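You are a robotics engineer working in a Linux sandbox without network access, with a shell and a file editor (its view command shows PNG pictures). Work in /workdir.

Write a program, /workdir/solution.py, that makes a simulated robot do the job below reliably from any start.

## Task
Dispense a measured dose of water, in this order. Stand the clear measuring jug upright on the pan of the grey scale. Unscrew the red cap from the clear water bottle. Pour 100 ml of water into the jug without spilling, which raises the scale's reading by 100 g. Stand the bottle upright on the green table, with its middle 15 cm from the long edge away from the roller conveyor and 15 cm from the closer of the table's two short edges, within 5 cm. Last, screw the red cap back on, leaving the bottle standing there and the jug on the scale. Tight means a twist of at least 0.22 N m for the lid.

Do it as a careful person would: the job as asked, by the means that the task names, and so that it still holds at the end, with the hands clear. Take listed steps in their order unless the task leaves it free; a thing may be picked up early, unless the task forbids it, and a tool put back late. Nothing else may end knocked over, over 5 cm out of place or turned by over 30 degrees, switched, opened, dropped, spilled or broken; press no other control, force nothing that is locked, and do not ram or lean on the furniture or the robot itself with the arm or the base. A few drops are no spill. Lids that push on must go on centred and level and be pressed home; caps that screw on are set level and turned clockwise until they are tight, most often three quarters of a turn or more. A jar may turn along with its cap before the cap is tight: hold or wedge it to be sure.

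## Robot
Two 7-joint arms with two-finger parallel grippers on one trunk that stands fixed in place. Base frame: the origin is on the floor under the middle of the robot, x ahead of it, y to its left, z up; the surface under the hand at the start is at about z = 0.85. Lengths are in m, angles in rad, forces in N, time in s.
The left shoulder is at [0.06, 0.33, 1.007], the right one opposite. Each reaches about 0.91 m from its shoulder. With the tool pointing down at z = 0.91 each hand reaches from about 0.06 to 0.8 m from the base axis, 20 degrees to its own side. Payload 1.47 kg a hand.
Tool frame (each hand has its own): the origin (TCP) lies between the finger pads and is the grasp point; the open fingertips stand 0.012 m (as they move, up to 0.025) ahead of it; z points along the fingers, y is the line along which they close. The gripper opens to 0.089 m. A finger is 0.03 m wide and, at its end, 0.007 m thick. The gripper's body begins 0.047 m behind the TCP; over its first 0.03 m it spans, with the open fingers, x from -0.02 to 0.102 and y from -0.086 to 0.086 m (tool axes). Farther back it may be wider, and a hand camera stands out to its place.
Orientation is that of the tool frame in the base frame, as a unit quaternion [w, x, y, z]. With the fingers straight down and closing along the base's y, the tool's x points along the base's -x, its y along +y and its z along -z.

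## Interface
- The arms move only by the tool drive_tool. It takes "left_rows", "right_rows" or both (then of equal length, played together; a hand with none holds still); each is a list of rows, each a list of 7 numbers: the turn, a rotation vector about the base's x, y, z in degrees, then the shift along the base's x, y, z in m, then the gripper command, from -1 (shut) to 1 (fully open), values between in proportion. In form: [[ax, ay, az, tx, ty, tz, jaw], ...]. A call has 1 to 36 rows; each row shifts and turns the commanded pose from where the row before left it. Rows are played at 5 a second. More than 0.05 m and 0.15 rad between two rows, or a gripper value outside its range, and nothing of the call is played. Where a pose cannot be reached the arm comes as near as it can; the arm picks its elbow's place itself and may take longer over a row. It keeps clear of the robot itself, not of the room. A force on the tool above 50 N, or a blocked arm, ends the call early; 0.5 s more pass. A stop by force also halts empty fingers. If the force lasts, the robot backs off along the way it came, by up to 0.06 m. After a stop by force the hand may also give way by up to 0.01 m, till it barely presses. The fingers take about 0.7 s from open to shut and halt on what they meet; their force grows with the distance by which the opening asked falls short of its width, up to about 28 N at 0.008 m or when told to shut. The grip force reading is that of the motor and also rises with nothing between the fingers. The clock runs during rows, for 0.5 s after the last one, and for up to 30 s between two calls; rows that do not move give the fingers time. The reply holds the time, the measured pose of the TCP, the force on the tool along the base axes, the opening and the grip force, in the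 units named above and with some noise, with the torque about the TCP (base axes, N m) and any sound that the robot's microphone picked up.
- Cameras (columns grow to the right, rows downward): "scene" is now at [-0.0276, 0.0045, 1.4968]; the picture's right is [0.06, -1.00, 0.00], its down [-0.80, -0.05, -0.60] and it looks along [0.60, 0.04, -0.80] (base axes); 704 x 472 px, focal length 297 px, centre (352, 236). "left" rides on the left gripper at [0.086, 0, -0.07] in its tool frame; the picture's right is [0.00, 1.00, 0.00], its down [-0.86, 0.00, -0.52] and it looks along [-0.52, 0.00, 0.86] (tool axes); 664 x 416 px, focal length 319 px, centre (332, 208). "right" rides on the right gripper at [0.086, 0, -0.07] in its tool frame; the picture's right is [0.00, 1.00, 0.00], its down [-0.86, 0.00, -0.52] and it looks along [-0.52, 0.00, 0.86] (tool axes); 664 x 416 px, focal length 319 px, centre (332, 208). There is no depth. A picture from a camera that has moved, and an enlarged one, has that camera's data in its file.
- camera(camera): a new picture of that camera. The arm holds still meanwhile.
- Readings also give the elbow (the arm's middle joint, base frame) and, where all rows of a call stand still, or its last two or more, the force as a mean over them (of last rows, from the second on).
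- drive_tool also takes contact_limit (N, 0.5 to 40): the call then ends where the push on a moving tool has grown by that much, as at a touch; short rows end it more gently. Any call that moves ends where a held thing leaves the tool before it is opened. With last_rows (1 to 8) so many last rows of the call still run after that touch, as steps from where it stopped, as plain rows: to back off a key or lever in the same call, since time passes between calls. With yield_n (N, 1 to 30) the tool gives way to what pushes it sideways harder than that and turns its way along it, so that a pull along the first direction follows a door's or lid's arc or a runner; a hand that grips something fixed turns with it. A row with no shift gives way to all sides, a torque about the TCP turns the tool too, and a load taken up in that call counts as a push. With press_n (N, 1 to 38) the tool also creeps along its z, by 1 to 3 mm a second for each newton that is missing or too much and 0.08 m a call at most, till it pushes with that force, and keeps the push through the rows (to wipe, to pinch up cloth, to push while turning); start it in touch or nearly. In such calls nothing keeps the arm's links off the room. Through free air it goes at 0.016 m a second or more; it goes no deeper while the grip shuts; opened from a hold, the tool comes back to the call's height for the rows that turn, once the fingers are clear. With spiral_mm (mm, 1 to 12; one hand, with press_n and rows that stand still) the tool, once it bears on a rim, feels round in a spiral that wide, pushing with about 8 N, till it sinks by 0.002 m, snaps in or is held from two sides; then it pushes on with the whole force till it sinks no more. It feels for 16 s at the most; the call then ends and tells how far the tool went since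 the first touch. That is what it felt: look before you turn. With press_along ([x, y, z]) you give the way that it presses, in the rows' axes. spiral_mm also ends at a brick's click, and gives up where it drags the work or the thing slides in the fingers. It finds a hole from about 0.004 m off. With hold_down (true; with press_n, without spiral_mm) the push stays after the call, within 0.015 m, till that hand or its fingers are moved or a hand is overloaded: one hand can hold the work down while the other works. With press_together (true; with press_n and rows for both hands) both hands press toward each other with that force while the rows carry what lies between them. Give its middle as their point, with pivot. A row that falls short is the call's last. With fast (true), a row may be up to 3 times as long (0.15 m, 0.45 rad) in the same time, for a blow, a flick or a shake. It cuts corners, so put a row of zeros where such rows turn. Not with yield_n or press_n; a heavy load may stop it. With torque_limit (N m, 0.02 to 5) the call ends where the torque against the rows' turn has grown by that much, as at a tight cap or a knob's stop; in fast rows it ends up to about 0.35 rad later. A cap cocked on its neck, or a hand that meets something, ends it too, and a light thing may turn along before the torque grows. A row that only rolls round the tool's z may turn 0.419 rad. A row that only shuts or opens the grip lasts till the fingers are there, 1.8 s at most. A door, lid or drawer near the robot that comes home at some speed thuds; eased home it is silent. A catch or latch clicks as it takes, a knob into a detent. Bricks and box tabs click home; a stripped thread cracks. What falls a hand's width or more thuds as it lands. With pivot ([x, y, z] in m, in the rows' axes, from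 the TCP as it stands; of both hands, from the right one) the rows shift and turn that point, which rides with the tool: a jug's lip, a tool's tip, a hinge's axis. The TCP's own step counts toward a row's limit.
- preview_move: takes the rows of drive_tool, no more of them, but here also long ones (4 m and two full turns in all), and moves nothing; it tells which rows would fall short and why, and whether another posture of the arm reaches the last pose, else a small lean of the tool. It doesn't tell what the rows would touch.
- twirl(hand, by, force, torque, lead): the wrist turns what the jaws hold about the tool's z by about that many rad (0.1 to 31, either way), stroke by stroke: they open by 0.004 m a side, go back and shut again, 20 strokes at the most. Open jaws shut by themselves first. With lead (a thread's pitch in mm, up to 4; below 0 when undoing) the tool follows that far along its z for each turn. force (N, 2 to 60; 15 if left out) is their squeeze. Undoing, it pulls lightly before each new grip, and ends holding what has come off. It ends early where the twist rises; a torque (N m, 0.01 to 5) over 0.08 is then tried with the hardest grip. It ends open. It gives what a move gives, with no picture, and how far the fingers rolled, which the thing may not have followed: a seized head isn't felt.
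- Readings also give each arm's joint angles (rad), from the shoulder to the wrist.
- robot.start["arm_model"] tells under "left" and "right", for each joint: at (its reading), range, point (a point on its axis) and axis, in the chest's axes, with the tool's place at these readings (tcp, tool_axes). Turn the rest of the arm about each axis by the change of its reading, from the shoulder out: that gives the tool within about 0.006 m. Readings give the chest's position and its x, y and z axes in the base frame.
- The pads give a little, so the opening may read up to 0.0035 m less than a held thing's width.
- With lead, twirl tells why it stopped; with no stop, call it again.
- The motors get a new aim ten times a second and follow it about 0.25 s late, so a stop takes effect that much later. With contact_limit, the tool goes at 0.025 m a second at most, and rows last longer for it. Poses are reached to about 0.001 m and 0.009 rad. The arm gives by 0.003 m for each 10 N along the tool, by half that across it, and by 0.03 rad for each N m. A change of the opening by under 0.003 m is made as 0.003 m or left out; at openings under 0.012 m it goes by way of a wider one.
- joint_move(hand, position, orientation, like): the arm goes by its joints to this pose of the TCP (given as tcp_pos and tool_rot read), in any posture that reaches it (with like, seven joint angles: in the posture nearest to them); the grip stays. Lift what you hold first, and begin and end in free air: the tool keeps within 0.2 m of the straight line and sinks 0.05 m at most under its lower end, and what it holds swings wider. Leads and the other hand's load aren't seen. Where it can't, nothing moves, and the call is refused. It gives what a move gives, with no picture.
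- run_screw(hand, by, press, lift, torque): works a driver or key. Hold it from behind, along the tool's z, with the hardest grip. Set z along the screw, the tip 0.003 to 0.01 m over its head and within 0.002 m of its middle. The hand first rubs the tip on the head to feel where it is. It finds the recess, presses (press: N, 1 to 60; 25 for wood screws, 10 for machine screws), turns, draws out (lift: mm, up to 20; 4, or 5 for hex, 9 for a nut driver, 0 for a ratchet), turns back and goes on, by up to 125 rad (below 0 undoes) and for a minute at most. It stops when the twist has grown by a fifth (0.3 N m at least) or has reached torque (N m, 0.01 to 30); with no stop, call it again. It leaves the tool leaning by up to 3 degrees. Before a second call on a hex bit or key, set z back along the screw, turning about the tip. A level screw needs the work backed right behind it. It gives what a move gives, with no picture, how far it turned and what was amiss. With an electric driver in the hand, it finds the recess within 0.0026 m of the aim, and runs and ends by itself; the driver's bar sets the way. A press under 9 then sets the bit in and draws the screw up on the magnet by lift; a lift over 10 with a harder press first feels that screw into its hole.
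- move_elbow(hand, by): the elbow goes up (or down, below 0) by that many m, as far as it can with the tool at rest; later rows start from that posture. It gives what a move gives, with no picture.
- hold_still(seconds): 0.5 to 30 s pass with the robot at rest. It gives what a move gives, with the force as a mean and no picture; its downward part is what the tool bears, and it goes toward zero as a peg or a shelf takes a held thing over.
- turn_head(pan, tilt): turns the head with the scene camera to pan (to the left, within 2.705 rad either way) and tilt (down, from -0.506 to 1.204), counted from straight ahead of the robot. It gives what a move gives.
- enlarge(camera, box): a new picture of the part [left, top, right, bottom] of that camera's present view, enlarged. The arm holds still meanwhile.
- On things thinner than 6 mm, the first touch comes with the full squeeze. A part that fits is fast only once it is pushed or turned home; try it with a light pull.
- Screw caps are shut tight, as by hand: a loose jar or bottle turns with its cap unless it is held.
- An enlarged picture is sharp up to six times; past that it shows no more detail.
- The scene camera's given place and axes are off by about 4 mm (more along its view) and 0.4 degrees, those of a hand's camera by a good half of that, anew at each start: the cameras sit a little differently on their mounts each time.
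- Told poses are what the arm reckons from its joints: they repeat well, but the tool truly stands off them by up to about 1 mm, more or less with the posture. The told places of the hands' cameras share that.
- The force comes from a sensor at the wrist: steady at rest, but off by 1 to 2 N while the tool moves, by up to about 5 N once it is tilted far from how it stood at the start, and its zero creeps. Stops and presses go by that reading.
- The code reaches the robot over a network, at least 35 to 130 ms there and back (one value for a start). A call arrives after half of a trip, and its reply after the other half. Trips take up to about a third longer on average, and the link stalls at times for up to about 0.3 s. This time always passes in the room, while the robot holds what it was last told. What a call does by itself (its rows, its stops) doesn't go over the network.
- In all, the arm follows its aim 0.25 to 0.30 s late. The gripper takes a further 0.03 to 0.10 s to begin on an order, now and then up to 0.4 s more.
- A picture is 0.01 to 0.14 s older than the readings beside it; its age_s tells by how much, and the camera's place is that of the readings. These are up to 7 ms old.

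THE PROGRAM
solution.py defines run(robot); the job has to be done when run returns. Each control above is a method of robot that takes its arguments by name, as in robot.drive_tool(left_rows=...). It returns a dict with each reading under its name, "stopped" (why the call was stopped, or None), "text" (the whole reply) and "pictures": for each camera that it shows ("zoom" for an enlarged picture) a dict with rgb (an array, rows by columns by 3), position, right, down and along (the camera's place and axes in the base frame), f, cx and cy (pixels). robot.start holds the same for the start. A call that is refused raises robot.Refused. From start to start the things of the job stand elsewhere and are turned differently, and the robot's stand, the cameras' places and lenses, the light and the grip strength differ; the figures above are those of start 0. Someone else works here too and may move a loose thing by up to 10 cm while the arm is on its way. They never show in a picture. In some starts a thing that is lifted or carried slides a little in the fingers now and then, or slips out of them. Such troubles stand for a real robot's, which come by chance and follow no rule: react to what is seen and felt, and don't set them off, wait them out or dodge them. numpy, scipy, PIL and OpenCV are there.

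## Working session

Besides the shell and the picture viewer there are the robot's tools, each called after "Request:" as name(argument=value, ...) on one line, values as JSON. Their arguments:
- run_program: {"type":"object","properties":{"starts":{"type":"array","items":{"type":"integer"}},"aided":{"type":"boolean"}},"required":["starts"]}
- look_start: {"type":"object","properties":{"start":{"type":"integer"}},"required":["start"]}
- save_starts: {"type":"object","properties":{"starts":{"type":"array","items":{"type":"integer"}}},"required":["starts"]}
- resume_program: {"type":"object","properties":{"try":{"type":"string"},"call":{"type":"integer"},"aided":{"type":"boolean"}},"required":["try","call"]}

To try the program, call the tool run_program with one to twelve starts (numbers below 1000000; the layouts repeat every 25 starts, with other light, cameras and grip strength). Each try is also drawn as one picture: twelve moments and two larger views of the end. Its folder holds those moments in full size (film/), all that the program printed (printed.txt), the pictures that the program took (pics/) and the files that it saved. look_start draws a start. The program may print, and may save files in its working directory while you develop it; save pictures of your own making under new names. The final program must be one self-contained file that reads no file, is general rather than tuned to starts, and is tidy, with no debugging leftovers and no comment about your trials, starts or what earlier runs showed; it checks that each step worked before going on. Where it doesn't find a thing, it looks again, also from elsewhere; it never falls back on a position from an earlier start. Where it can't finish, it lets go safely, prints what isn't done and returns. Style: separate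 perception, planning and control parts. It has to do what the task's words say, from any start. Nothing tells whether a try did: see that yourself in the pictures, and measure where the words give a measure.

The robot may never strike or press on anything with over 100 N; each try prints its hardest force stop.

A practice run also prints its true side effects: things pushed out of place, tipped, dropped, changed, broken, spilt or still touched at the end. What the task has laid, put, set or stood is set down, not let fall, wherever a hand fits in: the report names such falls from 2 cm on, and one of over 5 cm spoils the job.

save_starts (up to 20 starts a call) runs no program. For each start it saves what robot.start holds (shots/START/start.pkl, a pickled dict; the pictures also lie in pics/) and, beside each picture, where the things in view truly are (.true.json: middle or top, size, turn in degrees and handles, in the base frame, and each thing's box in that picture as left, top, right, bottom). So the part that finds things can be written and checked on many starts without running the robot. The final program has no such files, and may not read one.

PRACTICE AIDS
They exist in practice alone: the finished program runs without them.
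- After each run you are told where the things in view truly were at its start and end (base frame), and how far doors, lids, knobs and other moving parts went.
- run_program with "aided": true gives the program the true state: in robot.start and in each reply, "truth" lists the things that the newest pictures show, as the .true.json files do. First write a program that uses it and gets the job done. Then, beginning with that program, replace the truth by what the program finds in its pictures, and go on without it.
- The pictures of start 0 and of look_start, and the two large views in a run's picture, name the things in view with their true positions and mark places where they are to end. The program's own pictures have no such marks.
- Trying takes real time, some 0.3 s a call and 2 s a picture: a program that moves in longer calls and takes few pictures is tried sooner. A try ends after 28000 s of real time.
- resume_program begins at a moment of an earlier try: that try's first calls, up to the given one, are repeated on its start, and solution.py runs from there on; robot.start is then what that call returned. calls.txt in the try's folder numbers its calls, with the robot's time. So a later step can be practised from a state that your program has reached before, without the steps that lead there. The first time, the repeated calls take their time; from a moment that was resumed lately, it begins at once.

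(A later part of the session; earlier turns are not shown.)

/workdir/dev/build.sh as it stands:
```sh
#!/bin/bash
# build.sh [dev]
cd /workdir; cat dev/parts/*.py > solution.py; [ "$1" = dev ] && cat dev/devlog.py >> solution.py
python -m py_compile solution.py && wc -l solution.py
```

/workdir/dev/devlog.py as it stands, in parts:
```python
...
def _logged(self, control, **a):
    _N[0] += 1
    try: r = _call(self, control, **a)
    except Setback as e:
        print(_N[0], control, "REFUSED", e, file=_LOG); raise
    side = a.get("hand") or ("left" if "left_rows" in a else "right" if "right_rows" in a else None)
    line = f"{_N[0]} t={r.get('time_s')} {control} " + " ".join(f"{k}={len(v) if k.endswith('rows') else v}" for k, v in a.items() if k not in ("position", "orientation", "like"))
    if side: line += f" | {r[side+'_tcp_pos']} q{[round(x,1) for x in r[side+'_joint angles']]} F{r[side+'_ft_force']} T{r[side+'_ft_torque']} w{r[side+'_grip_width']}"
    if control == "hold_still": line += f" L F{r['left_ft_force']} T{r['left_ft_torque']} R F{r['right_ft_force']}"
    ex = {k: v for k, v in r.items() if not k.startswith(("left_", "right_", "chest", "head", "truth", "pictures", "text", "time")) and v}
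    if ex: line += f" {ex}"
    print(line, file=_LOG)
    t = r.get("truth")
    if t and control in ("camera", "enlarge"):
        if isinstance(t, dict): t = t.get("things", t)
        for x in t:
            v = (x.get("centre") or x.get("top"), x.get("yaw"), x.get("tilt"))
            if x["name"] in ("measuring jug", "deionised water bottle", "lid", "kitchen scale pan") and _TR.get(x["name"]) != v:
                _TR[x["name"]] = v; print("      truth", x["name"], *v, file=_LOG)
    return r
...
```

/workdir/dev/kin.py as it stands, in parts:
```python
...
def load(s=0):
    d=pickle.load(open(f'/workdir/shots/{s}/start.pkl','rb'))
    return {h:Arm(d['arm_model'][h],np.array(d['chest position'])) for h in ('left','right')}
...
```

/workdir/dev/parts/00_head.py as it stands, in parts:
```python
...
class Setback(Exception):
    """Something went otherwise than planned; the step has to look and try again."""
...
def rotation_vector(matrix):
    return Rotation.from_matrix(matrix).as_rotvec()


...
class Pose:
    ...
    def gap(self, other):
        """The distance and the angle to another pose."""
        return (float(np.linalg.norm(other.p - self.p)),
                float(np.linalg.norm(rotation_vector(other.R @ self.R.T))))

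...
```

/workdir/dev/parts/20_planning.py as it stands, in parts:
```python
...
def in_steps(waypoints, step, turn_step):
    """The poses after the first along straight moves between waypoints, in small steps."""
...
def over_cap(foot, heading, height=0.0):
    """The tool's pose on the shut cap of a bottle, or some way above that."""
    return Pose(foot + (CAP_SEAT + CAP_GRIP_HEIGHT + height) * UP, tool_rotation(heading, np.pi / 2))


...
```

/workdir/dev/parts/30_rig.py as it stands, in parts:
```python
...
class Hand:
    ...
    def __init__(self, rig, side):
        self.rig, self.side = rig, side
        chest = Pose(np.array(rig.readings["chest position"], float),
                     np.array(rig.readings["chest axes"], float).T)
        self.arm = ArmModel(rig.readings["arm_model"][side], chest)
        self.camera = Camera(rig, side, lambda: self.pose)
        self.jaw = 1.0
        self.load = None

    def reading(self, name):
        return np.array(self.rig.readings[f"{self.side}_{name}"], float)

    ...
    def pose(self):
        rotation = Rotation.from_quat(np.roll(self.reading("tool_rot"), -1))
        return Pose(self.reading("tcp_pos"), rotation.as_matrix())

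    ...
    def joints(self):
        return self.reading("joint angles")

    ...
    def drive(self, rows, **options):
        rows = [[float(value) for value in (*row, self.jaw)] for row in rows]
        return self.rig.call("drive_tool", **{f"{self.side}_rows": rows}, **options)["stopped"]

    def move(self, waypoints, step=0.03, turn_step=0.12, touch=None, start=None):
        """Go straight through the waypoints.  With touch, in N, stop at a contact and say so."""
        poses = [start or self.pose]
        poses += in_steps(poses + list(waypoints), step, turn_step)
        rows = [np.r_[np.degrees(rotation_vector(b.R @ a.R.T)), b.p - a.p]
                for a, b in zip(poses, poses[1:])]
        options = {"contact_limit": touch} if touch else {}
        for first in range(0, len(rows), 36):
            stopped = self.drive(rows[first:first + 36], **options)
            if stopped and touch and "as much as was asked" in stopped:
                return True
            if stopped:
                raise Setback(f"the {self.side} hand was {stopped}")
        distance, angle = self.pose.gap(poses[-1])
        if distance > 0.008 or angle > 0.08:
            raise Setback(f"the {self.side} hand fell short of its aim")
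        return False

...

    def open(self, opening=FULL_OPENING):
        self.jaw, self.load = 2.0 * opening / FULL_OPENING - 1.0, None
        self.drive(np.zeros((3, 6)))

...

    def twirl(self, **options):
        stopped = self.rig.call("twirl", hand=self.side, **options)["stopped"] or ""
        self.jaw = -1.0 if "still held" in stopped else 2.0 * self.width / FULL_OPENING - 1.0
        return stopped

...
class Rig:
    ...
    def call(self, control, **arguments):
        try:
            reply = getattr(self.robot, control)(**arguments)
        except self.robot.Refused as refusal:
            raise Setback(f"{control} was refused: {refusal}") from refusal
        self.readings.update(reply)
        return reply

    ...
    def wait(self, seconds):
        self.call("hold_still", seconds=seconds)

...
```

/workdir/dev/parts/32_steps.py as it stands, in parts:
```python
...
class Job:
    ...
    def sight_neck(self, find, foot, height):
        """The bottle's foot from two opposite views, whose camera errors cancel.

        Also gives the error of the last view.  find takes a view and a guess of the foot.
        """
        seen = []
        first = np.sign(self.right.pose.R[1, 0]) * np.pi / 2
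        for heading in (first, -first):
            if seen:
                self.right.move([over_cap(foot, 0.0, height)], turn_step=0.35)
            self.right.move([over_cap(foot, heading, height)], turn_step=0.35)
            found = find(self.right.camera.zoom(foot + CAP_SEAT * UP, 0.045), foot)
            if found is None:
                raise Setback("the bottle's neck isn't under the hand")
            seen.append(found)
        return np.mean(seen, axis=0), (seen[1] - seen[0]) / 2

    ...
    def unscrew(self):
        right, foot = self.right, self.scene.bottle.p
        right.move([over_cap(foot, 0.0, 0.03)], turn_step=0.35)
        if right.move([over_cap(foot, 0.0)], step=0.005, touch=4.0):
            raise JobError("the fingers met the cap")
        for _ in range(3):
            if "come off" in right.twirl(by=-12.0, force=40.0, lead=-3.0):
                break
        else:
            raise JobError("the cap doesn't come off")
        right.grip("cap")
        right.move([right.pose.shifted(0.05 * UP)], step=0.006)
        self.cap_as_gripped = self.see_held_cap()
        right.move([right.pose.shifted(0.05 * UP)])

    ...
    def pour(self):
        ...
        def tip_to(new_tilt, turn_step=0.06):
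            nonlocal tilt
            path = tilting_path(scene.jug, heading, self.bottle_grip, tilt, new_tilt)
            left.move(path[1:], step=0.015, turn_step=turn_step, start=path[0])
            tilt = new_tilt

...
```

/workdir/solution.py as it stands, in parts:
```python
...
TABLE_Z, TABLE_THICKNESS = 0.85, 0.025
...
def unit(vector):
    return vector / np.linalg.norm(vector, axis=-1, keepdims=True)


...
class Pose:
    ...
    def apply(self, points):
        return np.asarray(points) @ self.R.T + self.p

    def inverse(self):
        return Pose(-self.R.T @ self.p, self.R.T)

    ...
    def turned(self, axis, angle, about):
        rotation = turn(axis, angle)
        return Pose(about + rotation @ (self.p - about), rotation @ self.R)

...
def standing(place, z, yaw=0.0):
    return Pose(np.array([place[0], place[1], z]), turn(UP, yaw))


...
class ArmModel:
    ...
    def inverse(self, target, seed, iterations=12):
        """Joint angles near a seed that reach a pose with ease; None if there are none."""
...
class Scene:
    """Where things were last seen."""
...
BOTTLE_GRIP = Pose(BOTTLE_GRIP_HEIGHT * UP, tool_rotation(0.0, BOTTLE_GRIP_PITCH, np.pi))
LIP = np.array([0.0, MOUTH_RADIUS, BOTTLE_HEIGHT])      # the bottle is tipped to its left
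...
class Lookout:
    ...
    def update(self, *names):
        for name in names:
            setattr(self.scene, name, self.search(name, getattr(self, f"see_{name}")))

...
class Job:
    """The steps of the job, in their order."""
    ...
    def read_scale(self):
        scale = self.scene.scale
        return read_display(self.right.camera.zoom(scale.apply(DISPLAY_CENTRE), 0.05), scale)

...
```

```bash
cd /workdir; python - <<'E'
s=open('/workdir/dev/parts/30_rig.py').read()
s=s.replace('''        self.load = None

    def reading''','''        self.load = None
        self.aim = None         # the commanded pose, where it is known

    def reading''')
a=s.index('    def move(self'); b=s.index('    def open(self')
s=s[:a]+'''    def move(self, waypoints, step=0.03, turn_step=0.14, touch=None):
        """Go straight through the waypoints.  With touch, in N, stop at a contact and say so."""
        poses, self.aim = [self.aim or self.pose], None
        poses += in_steps(poses + list(waypoints), step, turn_step)
        rows = [np.r_[np.degrees(rotation_vector(b.R @ a.R.T)), b.p - a.p]
                for a, b in zip(poses, poses[1:])]
        options = {"contact_limit": touch} if touch else {}
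        for first in range(0, len(rows), 36):
            stopped = self.drive(rows[first:first + 36], **options)
            if stopped and touch and "as much as was asked" in stopped:
                return True
            if stopped:
                raise Setback(f"the {self.side} hand was {stopped}")
        distance, angle = self.pose.gap(poses[-1])
        if distance > 0.008 or angle > 0.08:
            raise Setback(f"the {self.side} hand fell short of its aim")
        self.aim = poses[-1]
        return False

    def settle_at(self, pose):
        """Go to a pose, and take out the error that is left once the arm is at rest."""
        self.move([pose])
        for _ in range(2):
            self.rig.wait(0.5)
            distance, angle = self.pose.gap(pose)
            if distance < 0.0004 and angle < 0.006:
                return
            self.aim = None
            self.move([pose])

    def jump(self, pose, joints):
        """Go by the joints to a pose in free air."""
        quaternion, self.aim = np.roll(Rotation.from_matrix(pose.R).as_quat(), 1), None
        stopped = self.rig.call("joint_move", hand=self.side, position=pose.p.tolist(),
                                orientation=quaternion.tolist(), like=joints.tolist())["stopped"]
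        if stopped:
            raise Setback(f"the {self.side} arm was {stopped}")
        self.rig.wait(0.5)

'''+s[b:]
s=s.replace('''    def twirl(self, **options):
''','''    def twirl(self, **options):
        self.aim = None
''')
open('/workdir/dev/parts/30_rig.py','w').write(s)
s=open('/workdir/dev/parts/32_steps.py').read()
s=s.replace('''                self.right.move([over_cap(foot, 0.0, height)], turn_step=0.35)
            self.right.move([over_cap(foot, heading, height)], turn_step=0.35)
''','''                self.right.move([over_cap(foot, 0.0, height)])
            self.right.move([over_cap(foot, heading, height)])
            self.rig.wait(0.5)
''').replace("right.move([over_cap(foot, 0.0, 0.03)], turn_step=0.35)","right.settle_at(over_cap(foot, 0.0, 0.03))").replace(", start=path[0])",")")
open('/workdir/dev/parts/32_steps.py','w').write(s)
s=open('/workdir/dev/devlog.py').read()
s=s.replace('("left_", "right_", "chest"','("left", "right", "chest"')
open('/workdir/dev/devlog.py','w').write(s)
E
dev/build.sh dev
```

```text
1777 solution.py
```

Request:
run_program(starts=[2,0,1], aided=true)

```text
start 2: the program ran to its end; ended at 280 s after 202 calls; force stops 0; side effects: none; picture: runs/013_start2/film.png
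truly, at the start (base frame, m): measuring jug middle [0.405, 0.158, 0.922], turned 120.0 degrees; kitchen scale pan top [0.65, -0.048, 0.868], turned 180.0 degrees; deionised water bottle middle [0.457, -0.281, 0.971], turned 160.0 degrees; deburring table top [0.45, 0.08, 0.85], turned 180.0 degrees; lid middle [0.457, -0.281, 1.085], turned 160.0 degrees; kitchen scale tare button middle [0.595, 0.056, 0.869], slid to -0.0 (shut 0.0, open 0.002); kitchen scale middle [0.65, -0.03, 0.859], turned 180.0 degrees; silver tube sample middle [0.491, 0.348, 0.87], turned -83.0 degrees
truly, at the end (base frame, m): measuring jug middle [0.632, -0.039, 0.94], turned 149.0 degrees; kitchen scale pan top [0.65, -0.048, 0.868], turned 180.0 degrees; deionised water bottle middle [0.437, -0.251, 0.971], turned 159.0 degrees; deburring table top [0.45, 0.08, 0.85], turned 180.0 degrees; lid middle [0.437, -0.251, 1.086], turned 71.0 degrees
truly, parts that move: kitchen scale tare button slides from 0 (shut) to 2 (open) mm: -0 at the start, -0 to -0 on the way, -0 at the end; abrasive disc turns from 0 (shut) to 360 (open) degrees: 0 at the start, 0 to 0 on the way, 0 at the end; deburrer switch turns from 0 (shut) to 60 (open) degrees: 0 at the start, 0 to 0 on the way, 0 at the end
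Poured 106 g.
All steps are done.

start 0: the program ran to its end; ended at 316 s after 247 calls; force stops 0; side effects: none; picture: runs/013_start0/film.png
truly, at the start (base frame, m): measuring jug middle [0.284, 0.101, 0.922], turned 89.0 degrees; kitchen scale pan top [0.6, -0.048, 0.868], turned 180.0 degrees; deionised water bottle middle [0.43, -0.115, 0.971], turned 109.0 degrees; deburring table top [0.4, 0.08, 0.85], turned -180.0 degrees; lid middle [0.43, -0.115, 1.085], turned 109.0 degrees; kitchen scale tare button middle [0.545, 0.056, 0.869], slid to -0.0 (shut 0.0, open 0.002); silver tube sample middle [0.441, 0.348, 0.87], turned -83.0 degrees
truly, at the end (base frame, m): measuring jug middle [0.61, -0.037, 0.94], turned 32.0 degrees; kitchen scale pan top [0.6, -0.048, 0.868], turned 180.0 degrees; deionised water bottle middle [0.395, -0.246, 0.971], turned 104.0 degrees; deburring table top [0.4, 0.08, 0.85], turned -180.0 degrees; lid middle [0.395, -0.246, 1.086], turned -132.0 degrees; silver tube sample middle [0.441, 0.348, 0.87], turned -83.0 degrees; silver tube sample middle [0.48, 0.443, 0.87], turned -92.0 degrees
truly, parts that move: kitchen scale tare button slides from 0 (shut) to 2 (open) mm: -0 at the start, -0 to -0 on the way, -0 at the end; abrasive disc turns from 0 (shut) to 360 (open) degrees: 0 at the start, 0 to 0 on the way, 0 at the end; deburrer switch turns from 0 (shut) to 60 (open) degrees: 0 at the start, 0 to 0 on the way, 0 at the end
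Poured 101 g.
All steps are done.

start 1: the program ran to its end; ended at 141 s after 78 calls; force stops 0; side effects: white spirit is still touched; white spirit/cap is still touched; picture: runs/013_start1/film.png
truly, at the start (base frame, m): measuring jug middle [0.405, 0.214, 0.922], turned -88.0 degrees; kitchen scale pan top [0.65, 0.052, 0.868], turned 180.0 degrees; deionised water bottle middle [0.386, -0.193, 0.971], turned 4.0 degrees; deburring table top [0.45, 0.18, 0.85], turned -180.0 degrees; lid middle [0.386, -0.193, 1.085], turned 4.0 degrees; kitchen scale tare button middle [0.595, 0.156, 0.869], slid to -0.0 (shut 0.0, open 0.002); kitchen scale middle [0.65, 0.07, 0.859], turned 180.0 degrees
truly, at the end (base frame, m): measuring jug middle [0.655, 0.042, 0.94], turned -30.0 degrees; kitchen scale pan top [0.65, 0.052, 0.868], turned -180.0 degrees; deionised water bottle middle [0.386, -0.194, 0.972], turned 4.0 degrees; deburring table top [0.45, 0.18, 0.85], turned -180.0 degrees; lid middle [0.386, -0.194, 1.195], turned 75.0 degrees; kitchen scale middle [0.65, 0.07, 0.859], turned -180.0 degrees; kitchen scale tare button middle [0.595, 0.156, 0.869], slid to -0.0 (shut 0.0, open 0.002)
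truly, parts that move: kitchen scale tare button slides from 0 (shut) to 2 (open) mm: -0 at the start, -0 to -0 on the way, -0 at the end; abrasive disc turns from 0 (shut) to 360 (open) degrees: 0 at the start, 0 to 0 on the way, 0 at the end; deburrer switch turns from 0 (shut) to 60 (open) degrees: 0 at the start, 0 to 0 on the way, 0 at the end
Stopped: joint_move was refused: it found no way there; nothing moved. Not done: pour the water; stand the bottle in its place; screw the cap on; clear the hands.
```

```bash
cd /workdir; cat > dev/pour.py <<'E'
import sys,re
for d in sys.argv[1:]:
    out=[];t=None
    for l in open(f'/workdir/runs/{d}/log.txt'):
        m=re.match(r'\d+ t=([\d.]+)',l)
        if m:t=m[1]
        if 'doser' in l: out.append(l.strip())
        if 'read_display' in l: out.append(f"[{t}] {l.split()[-1]}")
        if l.startswith('    tilt'): out[-1]+='@'+l.split()[1]
    print(d,' '.join(out))
E
python dev/pour.py 013_start2 013_start0; sed -n '/== unscrew/,/== watch_scale/p' runs/013_start2/log.txt | cut -c1-260;  sed -n '/== stand_bottle/,$p' runs/013_start2/log.txt | cut -c1-220; tail -8 runs/013_start1/log.txt | cut -c1-220
```

```text
013_start2 [141.0] 160 [142.6] 160 doser (439.1029561671764, 160.0, 260.0) 80.32085582282964 [156.6] 160@80.32 [157.4] 160@80.80 [158.3] 160@81.27 [159.2] 160@81.73 [160.1] 160@82.19 [160.9] 160@82.64 [161.8] 160@83.08 [162.7] 160@83.52 [163.6] 161@83.96 [164.4] 167@84.40 [165.3] 180@84.83 [166.5] 193@84.83 [167.6] 201@84.83 [168.8] 207@84.83 [169.7] 211@85.27 [170.5] 216@85.70 [171.4] 223@86.14 [172.6] 234@86.14 [173.7] 242@86.14 [174.6] 247@85.91 [175.4] 252@85.72 [176.3] 256@85.56 [177.2] 256@85.41 [178.4] 251@85.41 [179.2] 251@85.50 [180.1] 251@85.59 [181.0] 252@85.69 [181.9] 253@85.77 [182.8] 253@85.84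 [183.6] 253@85.92 [184.5] 253@85.99 [185.4] 254@86.07 [186.3] 255@86.14 [187.2] 255@86.22 [188.0] 256@86.29 [188.9] 258@86.37 [190.0] 263 [192.9] 266 [194.5] 266
013_start0 [143.1] 160 [144.7] 160 doser (581.8144750254842, 160.0, 260.0) 74.36058395651818 [158.2] 160@74.36 [159.1] 160@75.35 [160.0] 160@76.20 [161.0] 160@76.96 [161.9] 160@77.64 [162.8] 160@78.25 [163.6] 160@78.83 [164.5] 160@79.37 [165.3] 160@79.89 [166.2] 160@80.38 [167.3] 162@80.86 [168.2] 169@81.33 [169.1] 179@81.79 [170.2] 194@81.79 [171.3] 202@81.79 [172.5] 209@81.79 [173.4] 212@82.24 [174.4] 217@82.69 [176.0] 231@83.13 [177.2] 238@83.13 [178.3] 244@83.13 [179.7] 250@83.13 [181.3] 258 [184.1] 254 [185.8] 254@80.99 [187.8] 255@81.07 [188.7] 255@81.15 [189.6] 255@81.23 [190.4] 255@81.31 [191.3] 255@81.39 [192.2] 255@81.47 [193.0] 255@81.55 [193.9] 255@81.63 [194.8] 255@81.71 [195.6] 255@81.78 [196.5] 255@81.86 [197.4] 255@81.94 [198.3] 255@82.02 [199.1] 255@82.09 [200.0] 255@82.17 [200.9] 255@82.25 [201.7] 255@82.32 [202.6] 255@82.40 [203.7] 255@82.48 [204.5] 255@82.55 [205.4] 255@82.63 [206.3] 255@82.71 [207.1] 255@82.78 [208.0] 255@82.86 [208.9] 255@82.93 [209.7] 255@83.01 [210.6] 255@83.09 [211.5] 256@83.16 [212.3] 256@83.24 [213.2] 257@83.31 [214.1] 257@83.39 [215.0] 258@83.46 [215.8] 260 [218.7] 261 [220.3] 261
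== unscrew
67 t=93.1 drive_tool right_rows=12 | [0.4569, -0.2838, 1.1336] q[0.4, -0.2, -0.2, 1.8, -0.1, 1.6, 0.2] F[-0.3, 0.2, 0.0] T[-0.04, -0.06, 0.01] w0.0598
68 t=94.1 hold_still seconds=0.5 L F[-1.3, 0.3, 0.9] T[0.05, 0.08, 0.08] R F[-0.3, 0.2, -0.1]
69 t=94.9 drive_tool right_rows=1 | [0.457, -0.2828, 1.1338] q[0.4, -0.3, -0.2, 1.8, -0.1, 1.6, 0.2] F[-0.3, 0.1, -0.1] T[-0.02, -0.05, 0.0] w0.0598
70 t=96.0 hold_still seconds=0.5 L F[-1.1, 0.4, 0.8] T[0.06, 0.09, 0.02] R F[-0.3, 0.1, -0.1]
71 t=96.8 drive_tool right_rows=1 | [0.4569, -0.2827, 1.1338] q[0.4, -0.2, -0.2, 1.8, -0.1, 1.6, 0.2] F[-0.2, 0.0, 0.0] T[-0.01, -0.04, 0.01] w0.0598
72 t=98.5 drive_tool right_rows=6 contact_limit=4.0 | [0.4565, -0.2825, 1.1043] q[0.4, -0.3, -0.2, 1.9, -0.1, 1.5, 0.2] F[-0.2, -0.1, 0.1] T[0.02, -0.03, 0.0] w0.0598
73 t=129.8 twirl hand=right by=-12.0 force=40.0 lead=-3.0 | [0.4571, -0.2821, 1.1126] q[0.6, -0.3, -0.4, 1.9, -0.1, 1.5, -2.8] F[-0.2, 0.0, 0.2] T[-0.01, -0.02, 0.0] w0.0343 {'stopped': 'it has come off its thread and is still held', 'fingers rolled': -6.126, 
74 t=131.2 drive_tool right_rows=4 | [0.4571, -0.2821, 1.1125] q[0.6, -0.3, -0.4, 1.9, -0.1, 1.5, -2.8] F[-0.2, 0.0, 0.3] T[-0.02, -0.02, 0.0] w0.0343
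75 t=133.6 drive_tool right_rows=9 | [0.4574, -0.2825, 1.1628] q[0.6, -0.2, -0.4, 1.7, -0.1, 1.7, -2.8] F[-0.1, 0.2, -0.2] T[-0.03, -0.03, 0.0] w0.0343
== see_held_cap
76 t=None enlarge camera=right box=[247, 193, 418, 364]
      truth deionised water bottle [0.457, -0.282, 0.971] 159.0 0
      truth lid [0.457, -0.282, 1.144] 151.0 0
    find_held_cap -> [-0.0032  0.0301 -0.0501]
== see_held_cap -> [-0.0032  0.0301 -0.0501]
77 t=134.6 drive_tool right_rows=2 | [0.4569, -0.283, 1.2134] q[0.6, -0.2, -0.4, 1.5, -0.1, 1.8, -2.8] F[-0.4, 0.1, -0.3] T[-0.02, -0.07, 0.0] w0.0343
== pour
== watch_scale
== stand_bottle
168 t=204.6 drive_tool left_rows=17 | [0.4378, -0.2499, 1.0104] q[1.0, 0.4, 0.2, 1.9, -2.2, 0.9, -0.7] F[-0.8, -0.3, -2.5] T[0.14, 0.13, 0.05] w0.0749
== lower
169 t=207.9 drive_tool left_rows=15 contact_limit=3.0 | [0.4362, -0.2506, 0.9653] q[1.0, 0.5, 0.2, 1.9, -2.2, 1.0, -0.6] F[-0.8, -0.3, -1.3] T[0.14, 0.08, 0.05] w0.0749 {'stopped': "stopped in row 14 (left hand): the for
170 t=209.2 drive_tool left_rows=3 | [0.4362, -0.2506, 0.9652] q[1.0, 0.5, 0.2, 1.9, -2.2, 1.0, -0.6] F[-1.2, -0.2, 1.3] T[0.13, 0.11, 0.07] w0.0889
171 t=210.8 hold_still seconds=1.0 L F[-1.1, -0.2, 1.4] T[0.13, 0.13, 0.06] R F[-1.8, -0.6, 0.9]
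172 t=212.4 drive_tool left_rows=4 | [0.4363, -0.2502, 0.9657] q[1.0, 0.5, 0.2, 1.9, -2.2, 1.0, -0.6] F[-1.4, -0.7, 1.3] T[0.17, 0.09, 0.09] w0.0749
== close_bottle
== hover
173 t=215.4 joint_move hand=right | [0.4387, -0.2511, 1.2035] q[0.3, -0.2, -0.1, 1.6, -0.0, 1.8, 1.8] F[-0.3, 0.1, 0.3] T[-0.03, -0.04, 0.0] w0.0343
174 t=216.4 hold_still seconds=0.5 L F[-1.1, -0.3, 1.5] T[0.21, 0.09, 0.06] R F[-0.2, 0.2, 0.2]
175 t=217.4 drive_tool right_rows=2 | [0.438, -0.2511, 1.1652] q[0.3, -0.3, -0.1, 1.7, -0.0, 1.7, 1.8] F[-0.3, -0.1, 0.4] T[0.0, -0.03, 0.0] w0.0343
== sight_neck
176 t=218.2 drive_tool right_rows=1 | [0.4382, -0.2512, 1.1643] q[0.3, -0.3, -0.1, 1.7, -0.0, 1.7, 1.8] F[-0.1, -0.1, 0.1] T[0.01, -0.01, -0.01] w0.0343
177 t=219.3 hold_still seconds=0.5 L F[-1.3, -0.2, 1.4] T[0.21, 0.08, 0.07] R F[-0.1, 0.0, 0.1]
178 t=None enlarge camera=right box=[252, 110, 411, 269]
      truth deionised water bottle [0.437, -0.251, 0.972] 159.0 0
      truth lid [0.438, -0.251, 1.145] -110.0 0
    find_open_bottle -> [ 0.438  -0.2478  0.85  ]
179 t=222.4 drive_tool right_rows=12 | [0.4381, -0.2512, 1.1645] q[0.4, -0.3, -0.2, 1.7, -0.0, 1.7, 0.3] F[-0.1, 0.0, 0.4] T[-0.01, -0.01, 0.0] w0.0343
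180 t=225.4 drive_tool right_rows=12 | [0.4383, -0.2517, 1.1642] q[0.7, -0.3, -0.4, 1.7, -0.1, 1.7, -1.3] F[0.0, 0.1, 0.0] T[-0.04, 0.0, 0.0] w0.0343
181 t=226.4 hold_still seconds=0.5 L F[-1.2, -0.3, 1.4] T[0.22, 0.07, 0.09] R F[-0.2, 0.0, 0.0]
182 t=None enlarge camera=right box=[253, 109, 412, 269]
      truth lid [0.438, -0.251, 1.145] 70.0 0
    find_open_bottle -> [ 0.436  -0.2541  0.85  ]
== sight_neck -> ([ 0.437  -0.2509  0.85  ], [-0.001  -0.0031  0.    ])
183 t=229.5 drive_tool right_rows=12 | [0.4368, -0.2506, 1.1348] q[0.4, -0.3, -0.2, 1.9, -0.1, 1.6, 0.3] F[-0.3, -0.2, 0.4] T[0.0, -0.04, 0.01] w0.0343
184 t=230.6 hold_still seconds=0.5 L F[-1.3, -0.2, 1.2] T[0.2, 0.06, 0.06] R F[-0.1, -0.1, 0.4]
185 t=231.3 drive_tool right_rows=1 | [0.4369, -0.2512, 1.1335] q[0.4, -0.3, -0.2, 1.9, -0.0, 1.6, 0.3] F[-0.2, 0.0, 0.2] T[-0.01, -0.04, 0.0] w0.0343
186 t=232.4 hold_still seconds=0.5 L F[-1.3, -0.4, 1.2] T[0.21, 0.06, 0.09] R F[-0.3, 0.0, 0.2]
187 t=233.2 drive_tool right_rows=1 | [0.4369, -0.251, 1.1338] q[0.4, -0.3, -0.2, 1.9, -0.0, 1.6, 0.2] F[-0.1, 0.0, 0.2] T[-0.01, -0.01, -0.01] w0.0343
== see_held_cap
188 t=None enlarge camera=right box=[247, 193, 418, 364]
      truth lid [0.437, -0.251, 1.115] -20.0 0
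    find_held_cap -> [-0.0039  0.0296 -0.0779]
== see_held_cap -> [-0.0039  0.0296 -0.0779]
189 t=237.2 drive_tool right_rows=16 contact_limit=3.0 | [0.437, -0.2507, 1.1078] q[0.4, -0.3, -0.2, 1.9, -0.1, 1.5, 0.3] F[-0.5, -0.3, 0.5] T[-0.03, -0.04, 0.0] w0.0343 {'stopped': "stopped in row 16 (right hand): the f
190 t=263.8 twirl hand=right by=12.0 force=30.0 lead=3.0 torque=0.36 | [0.4368, -0.2507, 1.1049] q[0.2, -0.3, -0.0, 2.0, -0.0, 1.5, 0.8] F[0.0, -0.1, 0.2] T[-0.01, -0.01, 0.0] w0.0511 {'stopped': 'the twist at the wrist 
191 t=265.2 drive_tool right_rows=3 | [0.4367, -0.2507, 1.1049] q[0.2, -0.3, -0.0, 2.0, -0.0, 1.5, 0.8] F[0.0, 0.1, 0.1] T[-0.04, -0.02, 0.0] w0.0598
192 t=266.2 drive_tool right_rows=2 | [0.4367, -0.2507, 1.1446] q[0.2, -0.3, -0.0, 1.8, -0.0, 1.6, 0.8] F[0.0, 0.0, 0.0] T[-0.01, 0.0, -0.01] w0.0598
193 t=None enlarge camera=right box=[264, 138, 401, 275]
      truth lid [0.437, -0.251, 1.086] 71.0 0
    find_capped_bottle -> [ 0.4347 -0.2487  0.85  ]
== finish
== withdraw
194 t=267.5 drive_tool right_rows=3 | [0.4362, -0.2509, 1.204] q[0.2, -0.2, 0.0, 1.6, -0.0, 1.8, 0.8] F[-0.1, 0.0, 0.1] T[-0.02, -0.04, -0.01] w0.0598
195 t=269.6 joint_move hand=right | [0.2799, -0.4587, 1.2699] q[-0.0, -0.5, -0.3, 1.6, -0.1, 2.1, 1.2] F[-0.4, -0.1, 0.2] T[-0.02, -0.06, 0.02] w0.0598
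196 t=270.7 hold_still seconds=0.5 L F[-0.8, -0.5, 1.2] T[0.21, 0.09, 0.07] R F[-0.4, -0.1, 0.3]
197 t=272.1 drive_tool left_rows=3 | [0.4361, -0.2504, 0.9655] q[1.0, 0.5, 0.2, 1.9, -2.2, 1.0, -0.6] F[-0.9, -0.3, 1.2] T[0.12, 0.12, 0.06] w0.0889
== withdraw
198 t=275.4 drive_tool left_rows=14 | [0.3478, -0.2049, 1.2748] q[1.0, -0.1, 0.3, 1.9, -1.6, 0.8, -1.4] F[-1.1, -0.8, 1.3] T[0.13, 0.12, 0.13] w0.0889
199 t=279.2 joint_move hand=left | [0.2797, 0.4605, 1.2697] q[-0.0, -0.5, -0.3, 1.6, -0.1, 2.1, 1.2] F[0.2, -0.3, -0.2] T[0.06, 0.04, 0.0] w0.0889
200 t=280.2 hold_still seconds=0.5 L F[0.1, -0.3, -0.1] T[0.06, 0.02, 0.01] R F[-0.3, 0.2, 0.0]
201 t=None camera camera=scene
      truth deionised water bottle [0.437, -0.251, 0.971] 159.0 0
    find_capped_bottle -> [ 0.4351 -0.2494  0.85  ]
202 t=None enlarge camera=scene box=[319, 139, 420, 240]
    find_upright_jug -> S(P([ 0.6385 -0.0444  0.868 ] yaw 150 tilt 0) q=0.75)
    find_held_cap -> [-0.0038  0.0317 -0.0647]
== see_held_cap -> [-0.0038  0.0317 -0.0647]
77 t=140.8 drive_tool right_rows=2 | [0.387, -0.1927, 1.2142] q[2.5, -1.1, -0.7, 1.5, -0.9, 2.4, -3.0] F[-0.2, 0.6, 0.0] T[-0.09, -0.03, 0.0] w0.0341
== pour
== watch_scale
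78 joint_move REFUSED joint_move was refused: it found no way there; nothing moved
== exception in watch_scale Setback('joint_move was refused: it found no way there; nothing moved')
== exception in pour Setback('joint_move was refused: it found no way there; nothing moved')
```

View /workdir/runs/013_start2/film.png

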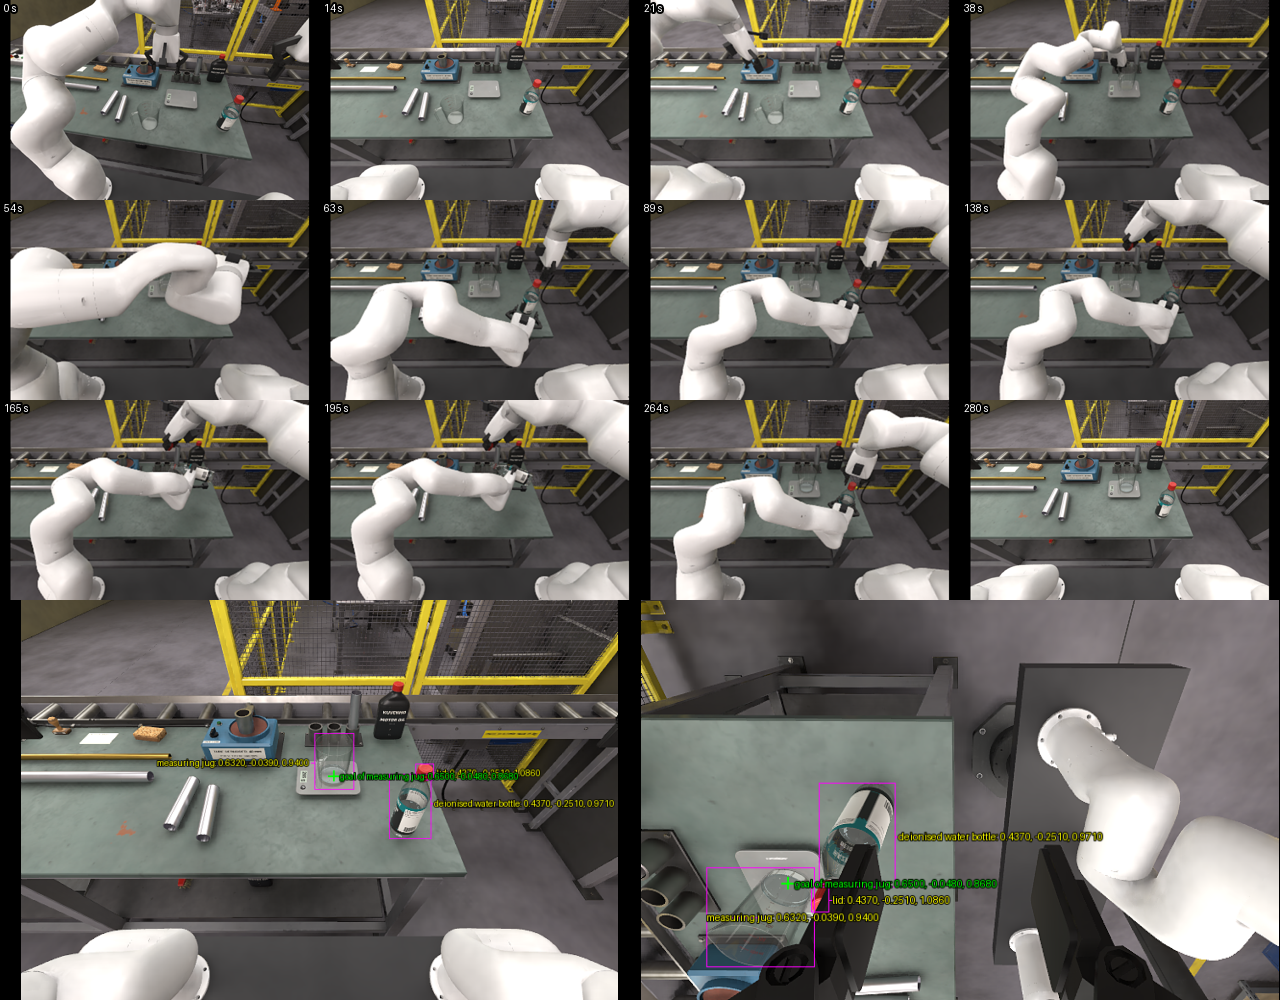

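```bash
cd /workdir; sed -n '/== hover/,$p' runs/013_start1/log.txt | grep -E "right" | cut -c1-150; grep -n -A3 "doser" runs/013_start2/log.txt | cut -c1-150; sed -n 88,96p runs/013_start2/calls.txt | cut -c1-200
```

```text
42 t=62.5 joint_move hand=right | [0.3799, -0.1921, 1.2039] q[0.3, -0.3, 0.1, 1.7, 0.0, 1.8, 2.0] F[-0.2, 0.0, 0.0] T[0.01, -0.03, 0.01] w0.0601
44 t=65.3 drive_tool right_rows=2 | [0.3802, -0.1912, 1.1545] q[0.3, -0.4, 0.1, 1.9, 0.0, 1.6, 2.0] F[-0.1, 0.2, 0.3] T[-0.03, -0.02, 0.0] w0.0601
45 t=66.3 drive_tool right_rows=1 | [0.3803, -0.1913, 1.1545] q[0.3, -0.4, 0.1, 1.9, 0.0, 1.6, 2.0] F[-0.1, 0.3, 0.4] T[-0.03, -0.02, 0.0] w0.0601
47 t=None enlarge camera=right box=[247, 113, 415, 280]
48 t=70.5 drive_tool right_rows=12 | [0.3807, -0.1908, 1.1546] q[0.6, -0.4, -0.1, 1.9, -0.1, 1.6, 0.5] F[0.1, 0.3, 0.1] T[-0.03, 0.01, 0.0] w0.0601
49 t=73.5 drive_tool right_rows=12 | [0.3807, -0.1904, 1.1546] q[0.9, -0.4, -0.4, 1.9, -0.1, 1.7, -1.0] F[0.1, -0.1, 0.2] T[0.01, 0.0, 0.01] w0.0601
51 t=None enlarge camera=right box=[247, 117, 413, 283]
53 t=None camera camera=right
55 t=None camera camera=right
57 t=None camera camera=right
60 t=85.6 drive_tool right_rows=1 | [0.3877, -0.1918, 1.1545] q[0.9, -0.4, -0.4, 1.9, -0.1, 1.7, -1.0] F[0.2, 0.2, 0.0] T[-0.02, 0.04, 0.01] w0.0601
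62 t=None enlarge camera=right box=[247, 119, 414, 286]
63 t=89.8 drive_tool right_rows=12 | [0.3879, -0.1917, 1.154] q[0.6, -0.4, -0.2, 1.9, -0.1, 1.6, 0.5] F[0.2, 0.2, 0.0] T[-0.03, 0.04, 0.01] w0.0601
64 t=92.8 drive_tool right_rows=12 | [0.387, -0.1916, 1.1545] q[0.4, -0.4, 0.0, 1.9, 0.0, 1.6, 2.0] F[0.0, 0.3, 0.2] T[-0.05, -0.01, 0.0] w0.0601
66 t=None enlarge camera=right box=[247, 113, 415, 281]
67 t=97.0 drive_tool right_rows=12 | [0.3874, -0.1914, 1.1341] q[0.6, -0.4, -0.2, 1.9, -0.1, 1.6, 0.5] F[0.0, 0.3, 0.1] T[-0.05, 0.0, 0.0] w0.0601
69 t=99.0 drive_tool right_rows=1 | [0.3868, -0.1941, 1.1335] q[0.6, -0.4, -0.2, 1.9, -0.1, 1.6, 0.5] F[0.0, 0.4, -0.3] T[-0.05, -0.01, 0.01] w0.0601
71 t=100.9 drive_tool right_rows=1 | [0.3868, -0.1932, 1.1339] q[0.6, -0.4, -0.2, 1.9, -0.1, 1.6, 0.5] F[0.1, 0.2, 0.4] T[-0.02, 0.01, 0.01] w0.0601
72 t=102.7 drive_tool right_rows=6 contact_limit=4.0 | [0.3868, -0.1937, 1.104] q[0.6, -0.4, -0.2, 2.0, -0.1, 1.5, 0.5] F[0.2, 0.2, 0.4] T[-0.01, 0.03
73 t=135.8 twirl hand=right by=-12.0 force=40.0 lead=-3.0 | [0.3876, -0.193, 1.114] q[2.3, -1.3, -0.8, 1.9, -0.9, 2.2, -3.0] F[0.2, 0.2, 0.1] T[-0.02,
74 t=137.3 drive_tool right_rows=4 | [0.3875, -0.193, 1.1139] q[2.3, -1.3, -0.8, 1.9, -0.9, 2.2, -3.0] F[0.2, 0.1, 0.1] T[-0.01, 0.04, 0.01] w0.0341
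75 t=139.7 drive_tool right_rows=9 | [0.3872, -0.1929, 1.1642] q[2.4, -1.2, -0.7, 1.7, -0.9, 2.3, -3.0] F[-0.1, 0.1, 0.3] T[-0.01, -0.02, 0.0] w0.0341
76 t=None enlarge camera=right box=[245, 196, 416, 366]
77 t=140.8 drive_tool right_rows=2 | [0.387, -0.1927, 1.2142] q[2.5, -1.1, -0.7, 1.5, -0.9, 2.4, -3.0] F[-0.2, 0.6, 0.0] T[-0.09, -0.03, 0.0] w0.0341
148:    doser (439.1029561671764, 160.0, 260.0) 80.32085582282964
149-88 t=156.6 drive_tool left_rows=27 | [0.5942, -0.1884, 1.0451] q[0.6, 0.5, 0.3, 1.7, -2.5, 0.8, 0.8] F[-1.0, 0.0, -3.8] T[0.25, 0.1, 0.04] w0.0749
150-89 t=None enlarge camera=right box=[306, 106, 370, 170]
151-      truth deionised water bottle [0.597, -0.183, 1.046] 162.0 80
88 156.6 s drive_tool
89 156.6 s enlarge
90 157.4 s drive_tool
91 157.5 s enlarge
92 158.3 s drive_tool
93 158.4 s enlarge
94 159.2 s drive_tool
95 159.2 s enlarge
96 160.1 s drive_tool
```

```bash
cd /workdir; cat > dev/resume.py <<'E'

import pickle
def resumed(robot, start):
    real = robot.start
    class Fake:
        def __getattr__(s, n): return getattr(robot, n)
    f = Fake(); f.start = pickle.load(open(f"/workdir/shots/{start}/start.pkl", "rb"))
    job = Job(f); job.rig.readings.update(real); return job
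E
cat > dev/x1.py <<'E'
def run(robot):
    job = resumed(robot, 2); L = job.left; L.jaw = job.right.jaw = -1
    job.scene = Scene(standing((0.29,-0.4),TABLE_Z), standing((0.6436,-0.0295),TABLE_Z,np.pi/2))
    bottle = L.pose @ BOTTLE_GRIP.inverse(); lip = bottle.apply(LIP); axis = -unit(bottle.R[:,0]*[1,1,0]); L.aim = P0 = L.pose
    t0 = np.degrees(bottle.tilt); out = []
    def tilt(): return np.degrees((L.pose @ BOTTLE_GRIP.inverse()).tilt)
    def go(deg, ts=0.06):
        L.move([P0.turned(axis, np.radians(deg - t0), lip)], turn_step=ts); print(f"\n>{deg:.2f} is {tilt():.2f} t={job.rig.time}:", end=" ")
    def sample(n, wait=0):
        for _ in range(n):
            if wait: job.rig.wait(wait)
            print(job.read_scale(), end=" ")
        job.rig.wait(0.5); print(f"(t={job.rig.time} {tilt():.2f})", end=" ")
    go(83.0); sample(2, .5); go(84.6); sample(30); sample(12, 0.5)
    go(76, 0.03); sample(12)
    go(84.0, 0.03); sample(3)
    for d in np.arange(84.6, 85.7, 0.08): go(d); sample(2)
    go(84.6, 0.03); sample(20)
    go(86.5, 0.03); sample(16); go(78, 0.1); sample(20)
E
cat dev/parts/*.py dev/resume.py dev/x1.py > solution.py
```

```text
(no output)
```

Request:
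resume_program(try="013_start2", call=88)

```text
start 2: the program ran to its end; ended at 231 s after 200 calls; force stops 0; side effects: white spirit tipped; white spirit is still touched; white spirit/cap is still touched; picture: runs/014_start2/film.png
truly, at the start (base frame, m): measuring jug middle [0.405, 0.158, 0.922], turned 120.0 degrees; kitchen scale pan top [0.65, -0.048, 0.868], turned 180.0 degrees; deionised water bottle middle [0.457, -0.281, 0.971], turned 160.0 degrees; deburring table top [0.45, 0.08, 0.85], turned 180.0 degrees; lid middle [0.457, -0.281, 1.085], turned 160.0 degrees; kitchen scale tare button middle [0.595, 0.056, 0.869], slid to -0.0 (shut 0.0, open 0.002); kitchen scale middle [0.65, -0.03, 0.859], turned 180.0 degrees; silver tube sample middle [0.491, 0.348, 0.87], turned -83.0 degrees
truly, at the end (base frame, m): measuring jug middle [0.632, -0.039, 0.94], turned 149.0 degrees; kitchen scale pan top [0.65, -0.048, 0.868], turned 180.0 degrees; deionised water bottle middle [0.597, -0.183, 1.041], turned 162.0 degrees; deburring table top [0.45, 0.08, 0.85], turned 180.0 degrees; lid middle [0.51, -0.039, 1.246], turned 16.0 degrees; kitchen scale middle [0.65, -0.03, 0.859], turned 180.0 degrees; kitchen scale tare button middle [0.595, 0.056, 0.869], slid to -0.0 (shut 0.0, open 0.002); silver tube sample middle [0.89, -0.135, 0.958], turned 180.0 degrees; lid middle [0.92, -0.29, 1.065], turned -90.0 degrees; motor oil bottle middle [0.92, -0.29, 0.961], turned -90.0 degrees
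truly, parts that move: kitchen scale tare button slides from 0 (shut) to 2 (open) mm: -0 at the start, -0 to -0 on the way, -0 at the end; abrasive disc turns from 0 (shut) to 360 (open) degrees: 0 at the start, 0 to 0 on the way, 0 at the end; deburrer switch turns from 0 (shut) to 60 (open) degrees: 0 at the start, 0 to 0 on the way, 0 at the end

>83.00 is 83.02 t=160.8: 160 160 (t=164.2 83.02) 
>84.60 is 84.80 t=165.0: 160 160 162 164 166 168 169 170 171 172 174 176 177 179 180 180 181 182 183 184 185 186 186 187 188 189 189 190 190 191 (t=169.2 84.80) 203 207 210 211 212 213 214 214 215 209 215 216 (t=184.2 84.80) 
>76.00 is 76.12 t=186.1: 210 210 210 210 210 210 210 210 210 210 210 210 (t=188.4 76.12) 
>84.00 is 84.11 t=190.0: 210 210 210 (t=191.3 84.11) 
>84.60 is 84.59 t=192.1: 210 210 (t=193.3 84.47) 
>84.68 is 84.80 t=194.1: 211 211 (t=195.4 84.80) 
>84.76 is 84.80 t=196.2: 212 212 (t=197.4 84.80) 
>84.84 is 84.80 t=198.2: 213 213 (t=199.5 84.80) 
>84.92 is 84.80 t=200.3: 213 213 (t=201.5 84.80) 
>85.00 is 84.80 t=202.3: 214 214 (t=203.6 84.80) 
>85.08 is 85.24 t=204.3: 216 216 (t=205.6 85.24) 
>85.16 is 85.24 t=206.5: 218 218 (t=207.8 85.24) 
>85.24 is 85.24 t=208.5: 220 221 (t=209.8 85.24) 
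>85.32 is 85.46 t=210.6: 222 223 (t=211.9 85.46) 
>85.40 is 85.46 t=212.7: 225 225 (t=213.9 85.46) 
>85.48 is 85.46 t=214.7: 227 227 (t=215.9 85.46) 
>85.56 is 85.46 t=216.7: 229 230 (t=218.0 85.46) 
>85.64 is 85.78 t=218.8: 231 231 (t=220.0 85.78) 
>84.60 is 84.95 t=220.8: 234 234 234 234 234 234 234 234 234 234 234 234 234 234 234 234 234 234 234 234 (t=223.7 84.84) 
>86.50 is 86.56 t=224.7: 234 234 235 236 237 238 239 239 240 241 241 242 243 244 244 245 (t=227.3 86.56) 
>78.00 is 77.86 t=228.3: 255 255 255 255 255 255 255 255 255 255 255 255 255 255 255 255 255 255 255 255 (t=231.3 77.98)
```

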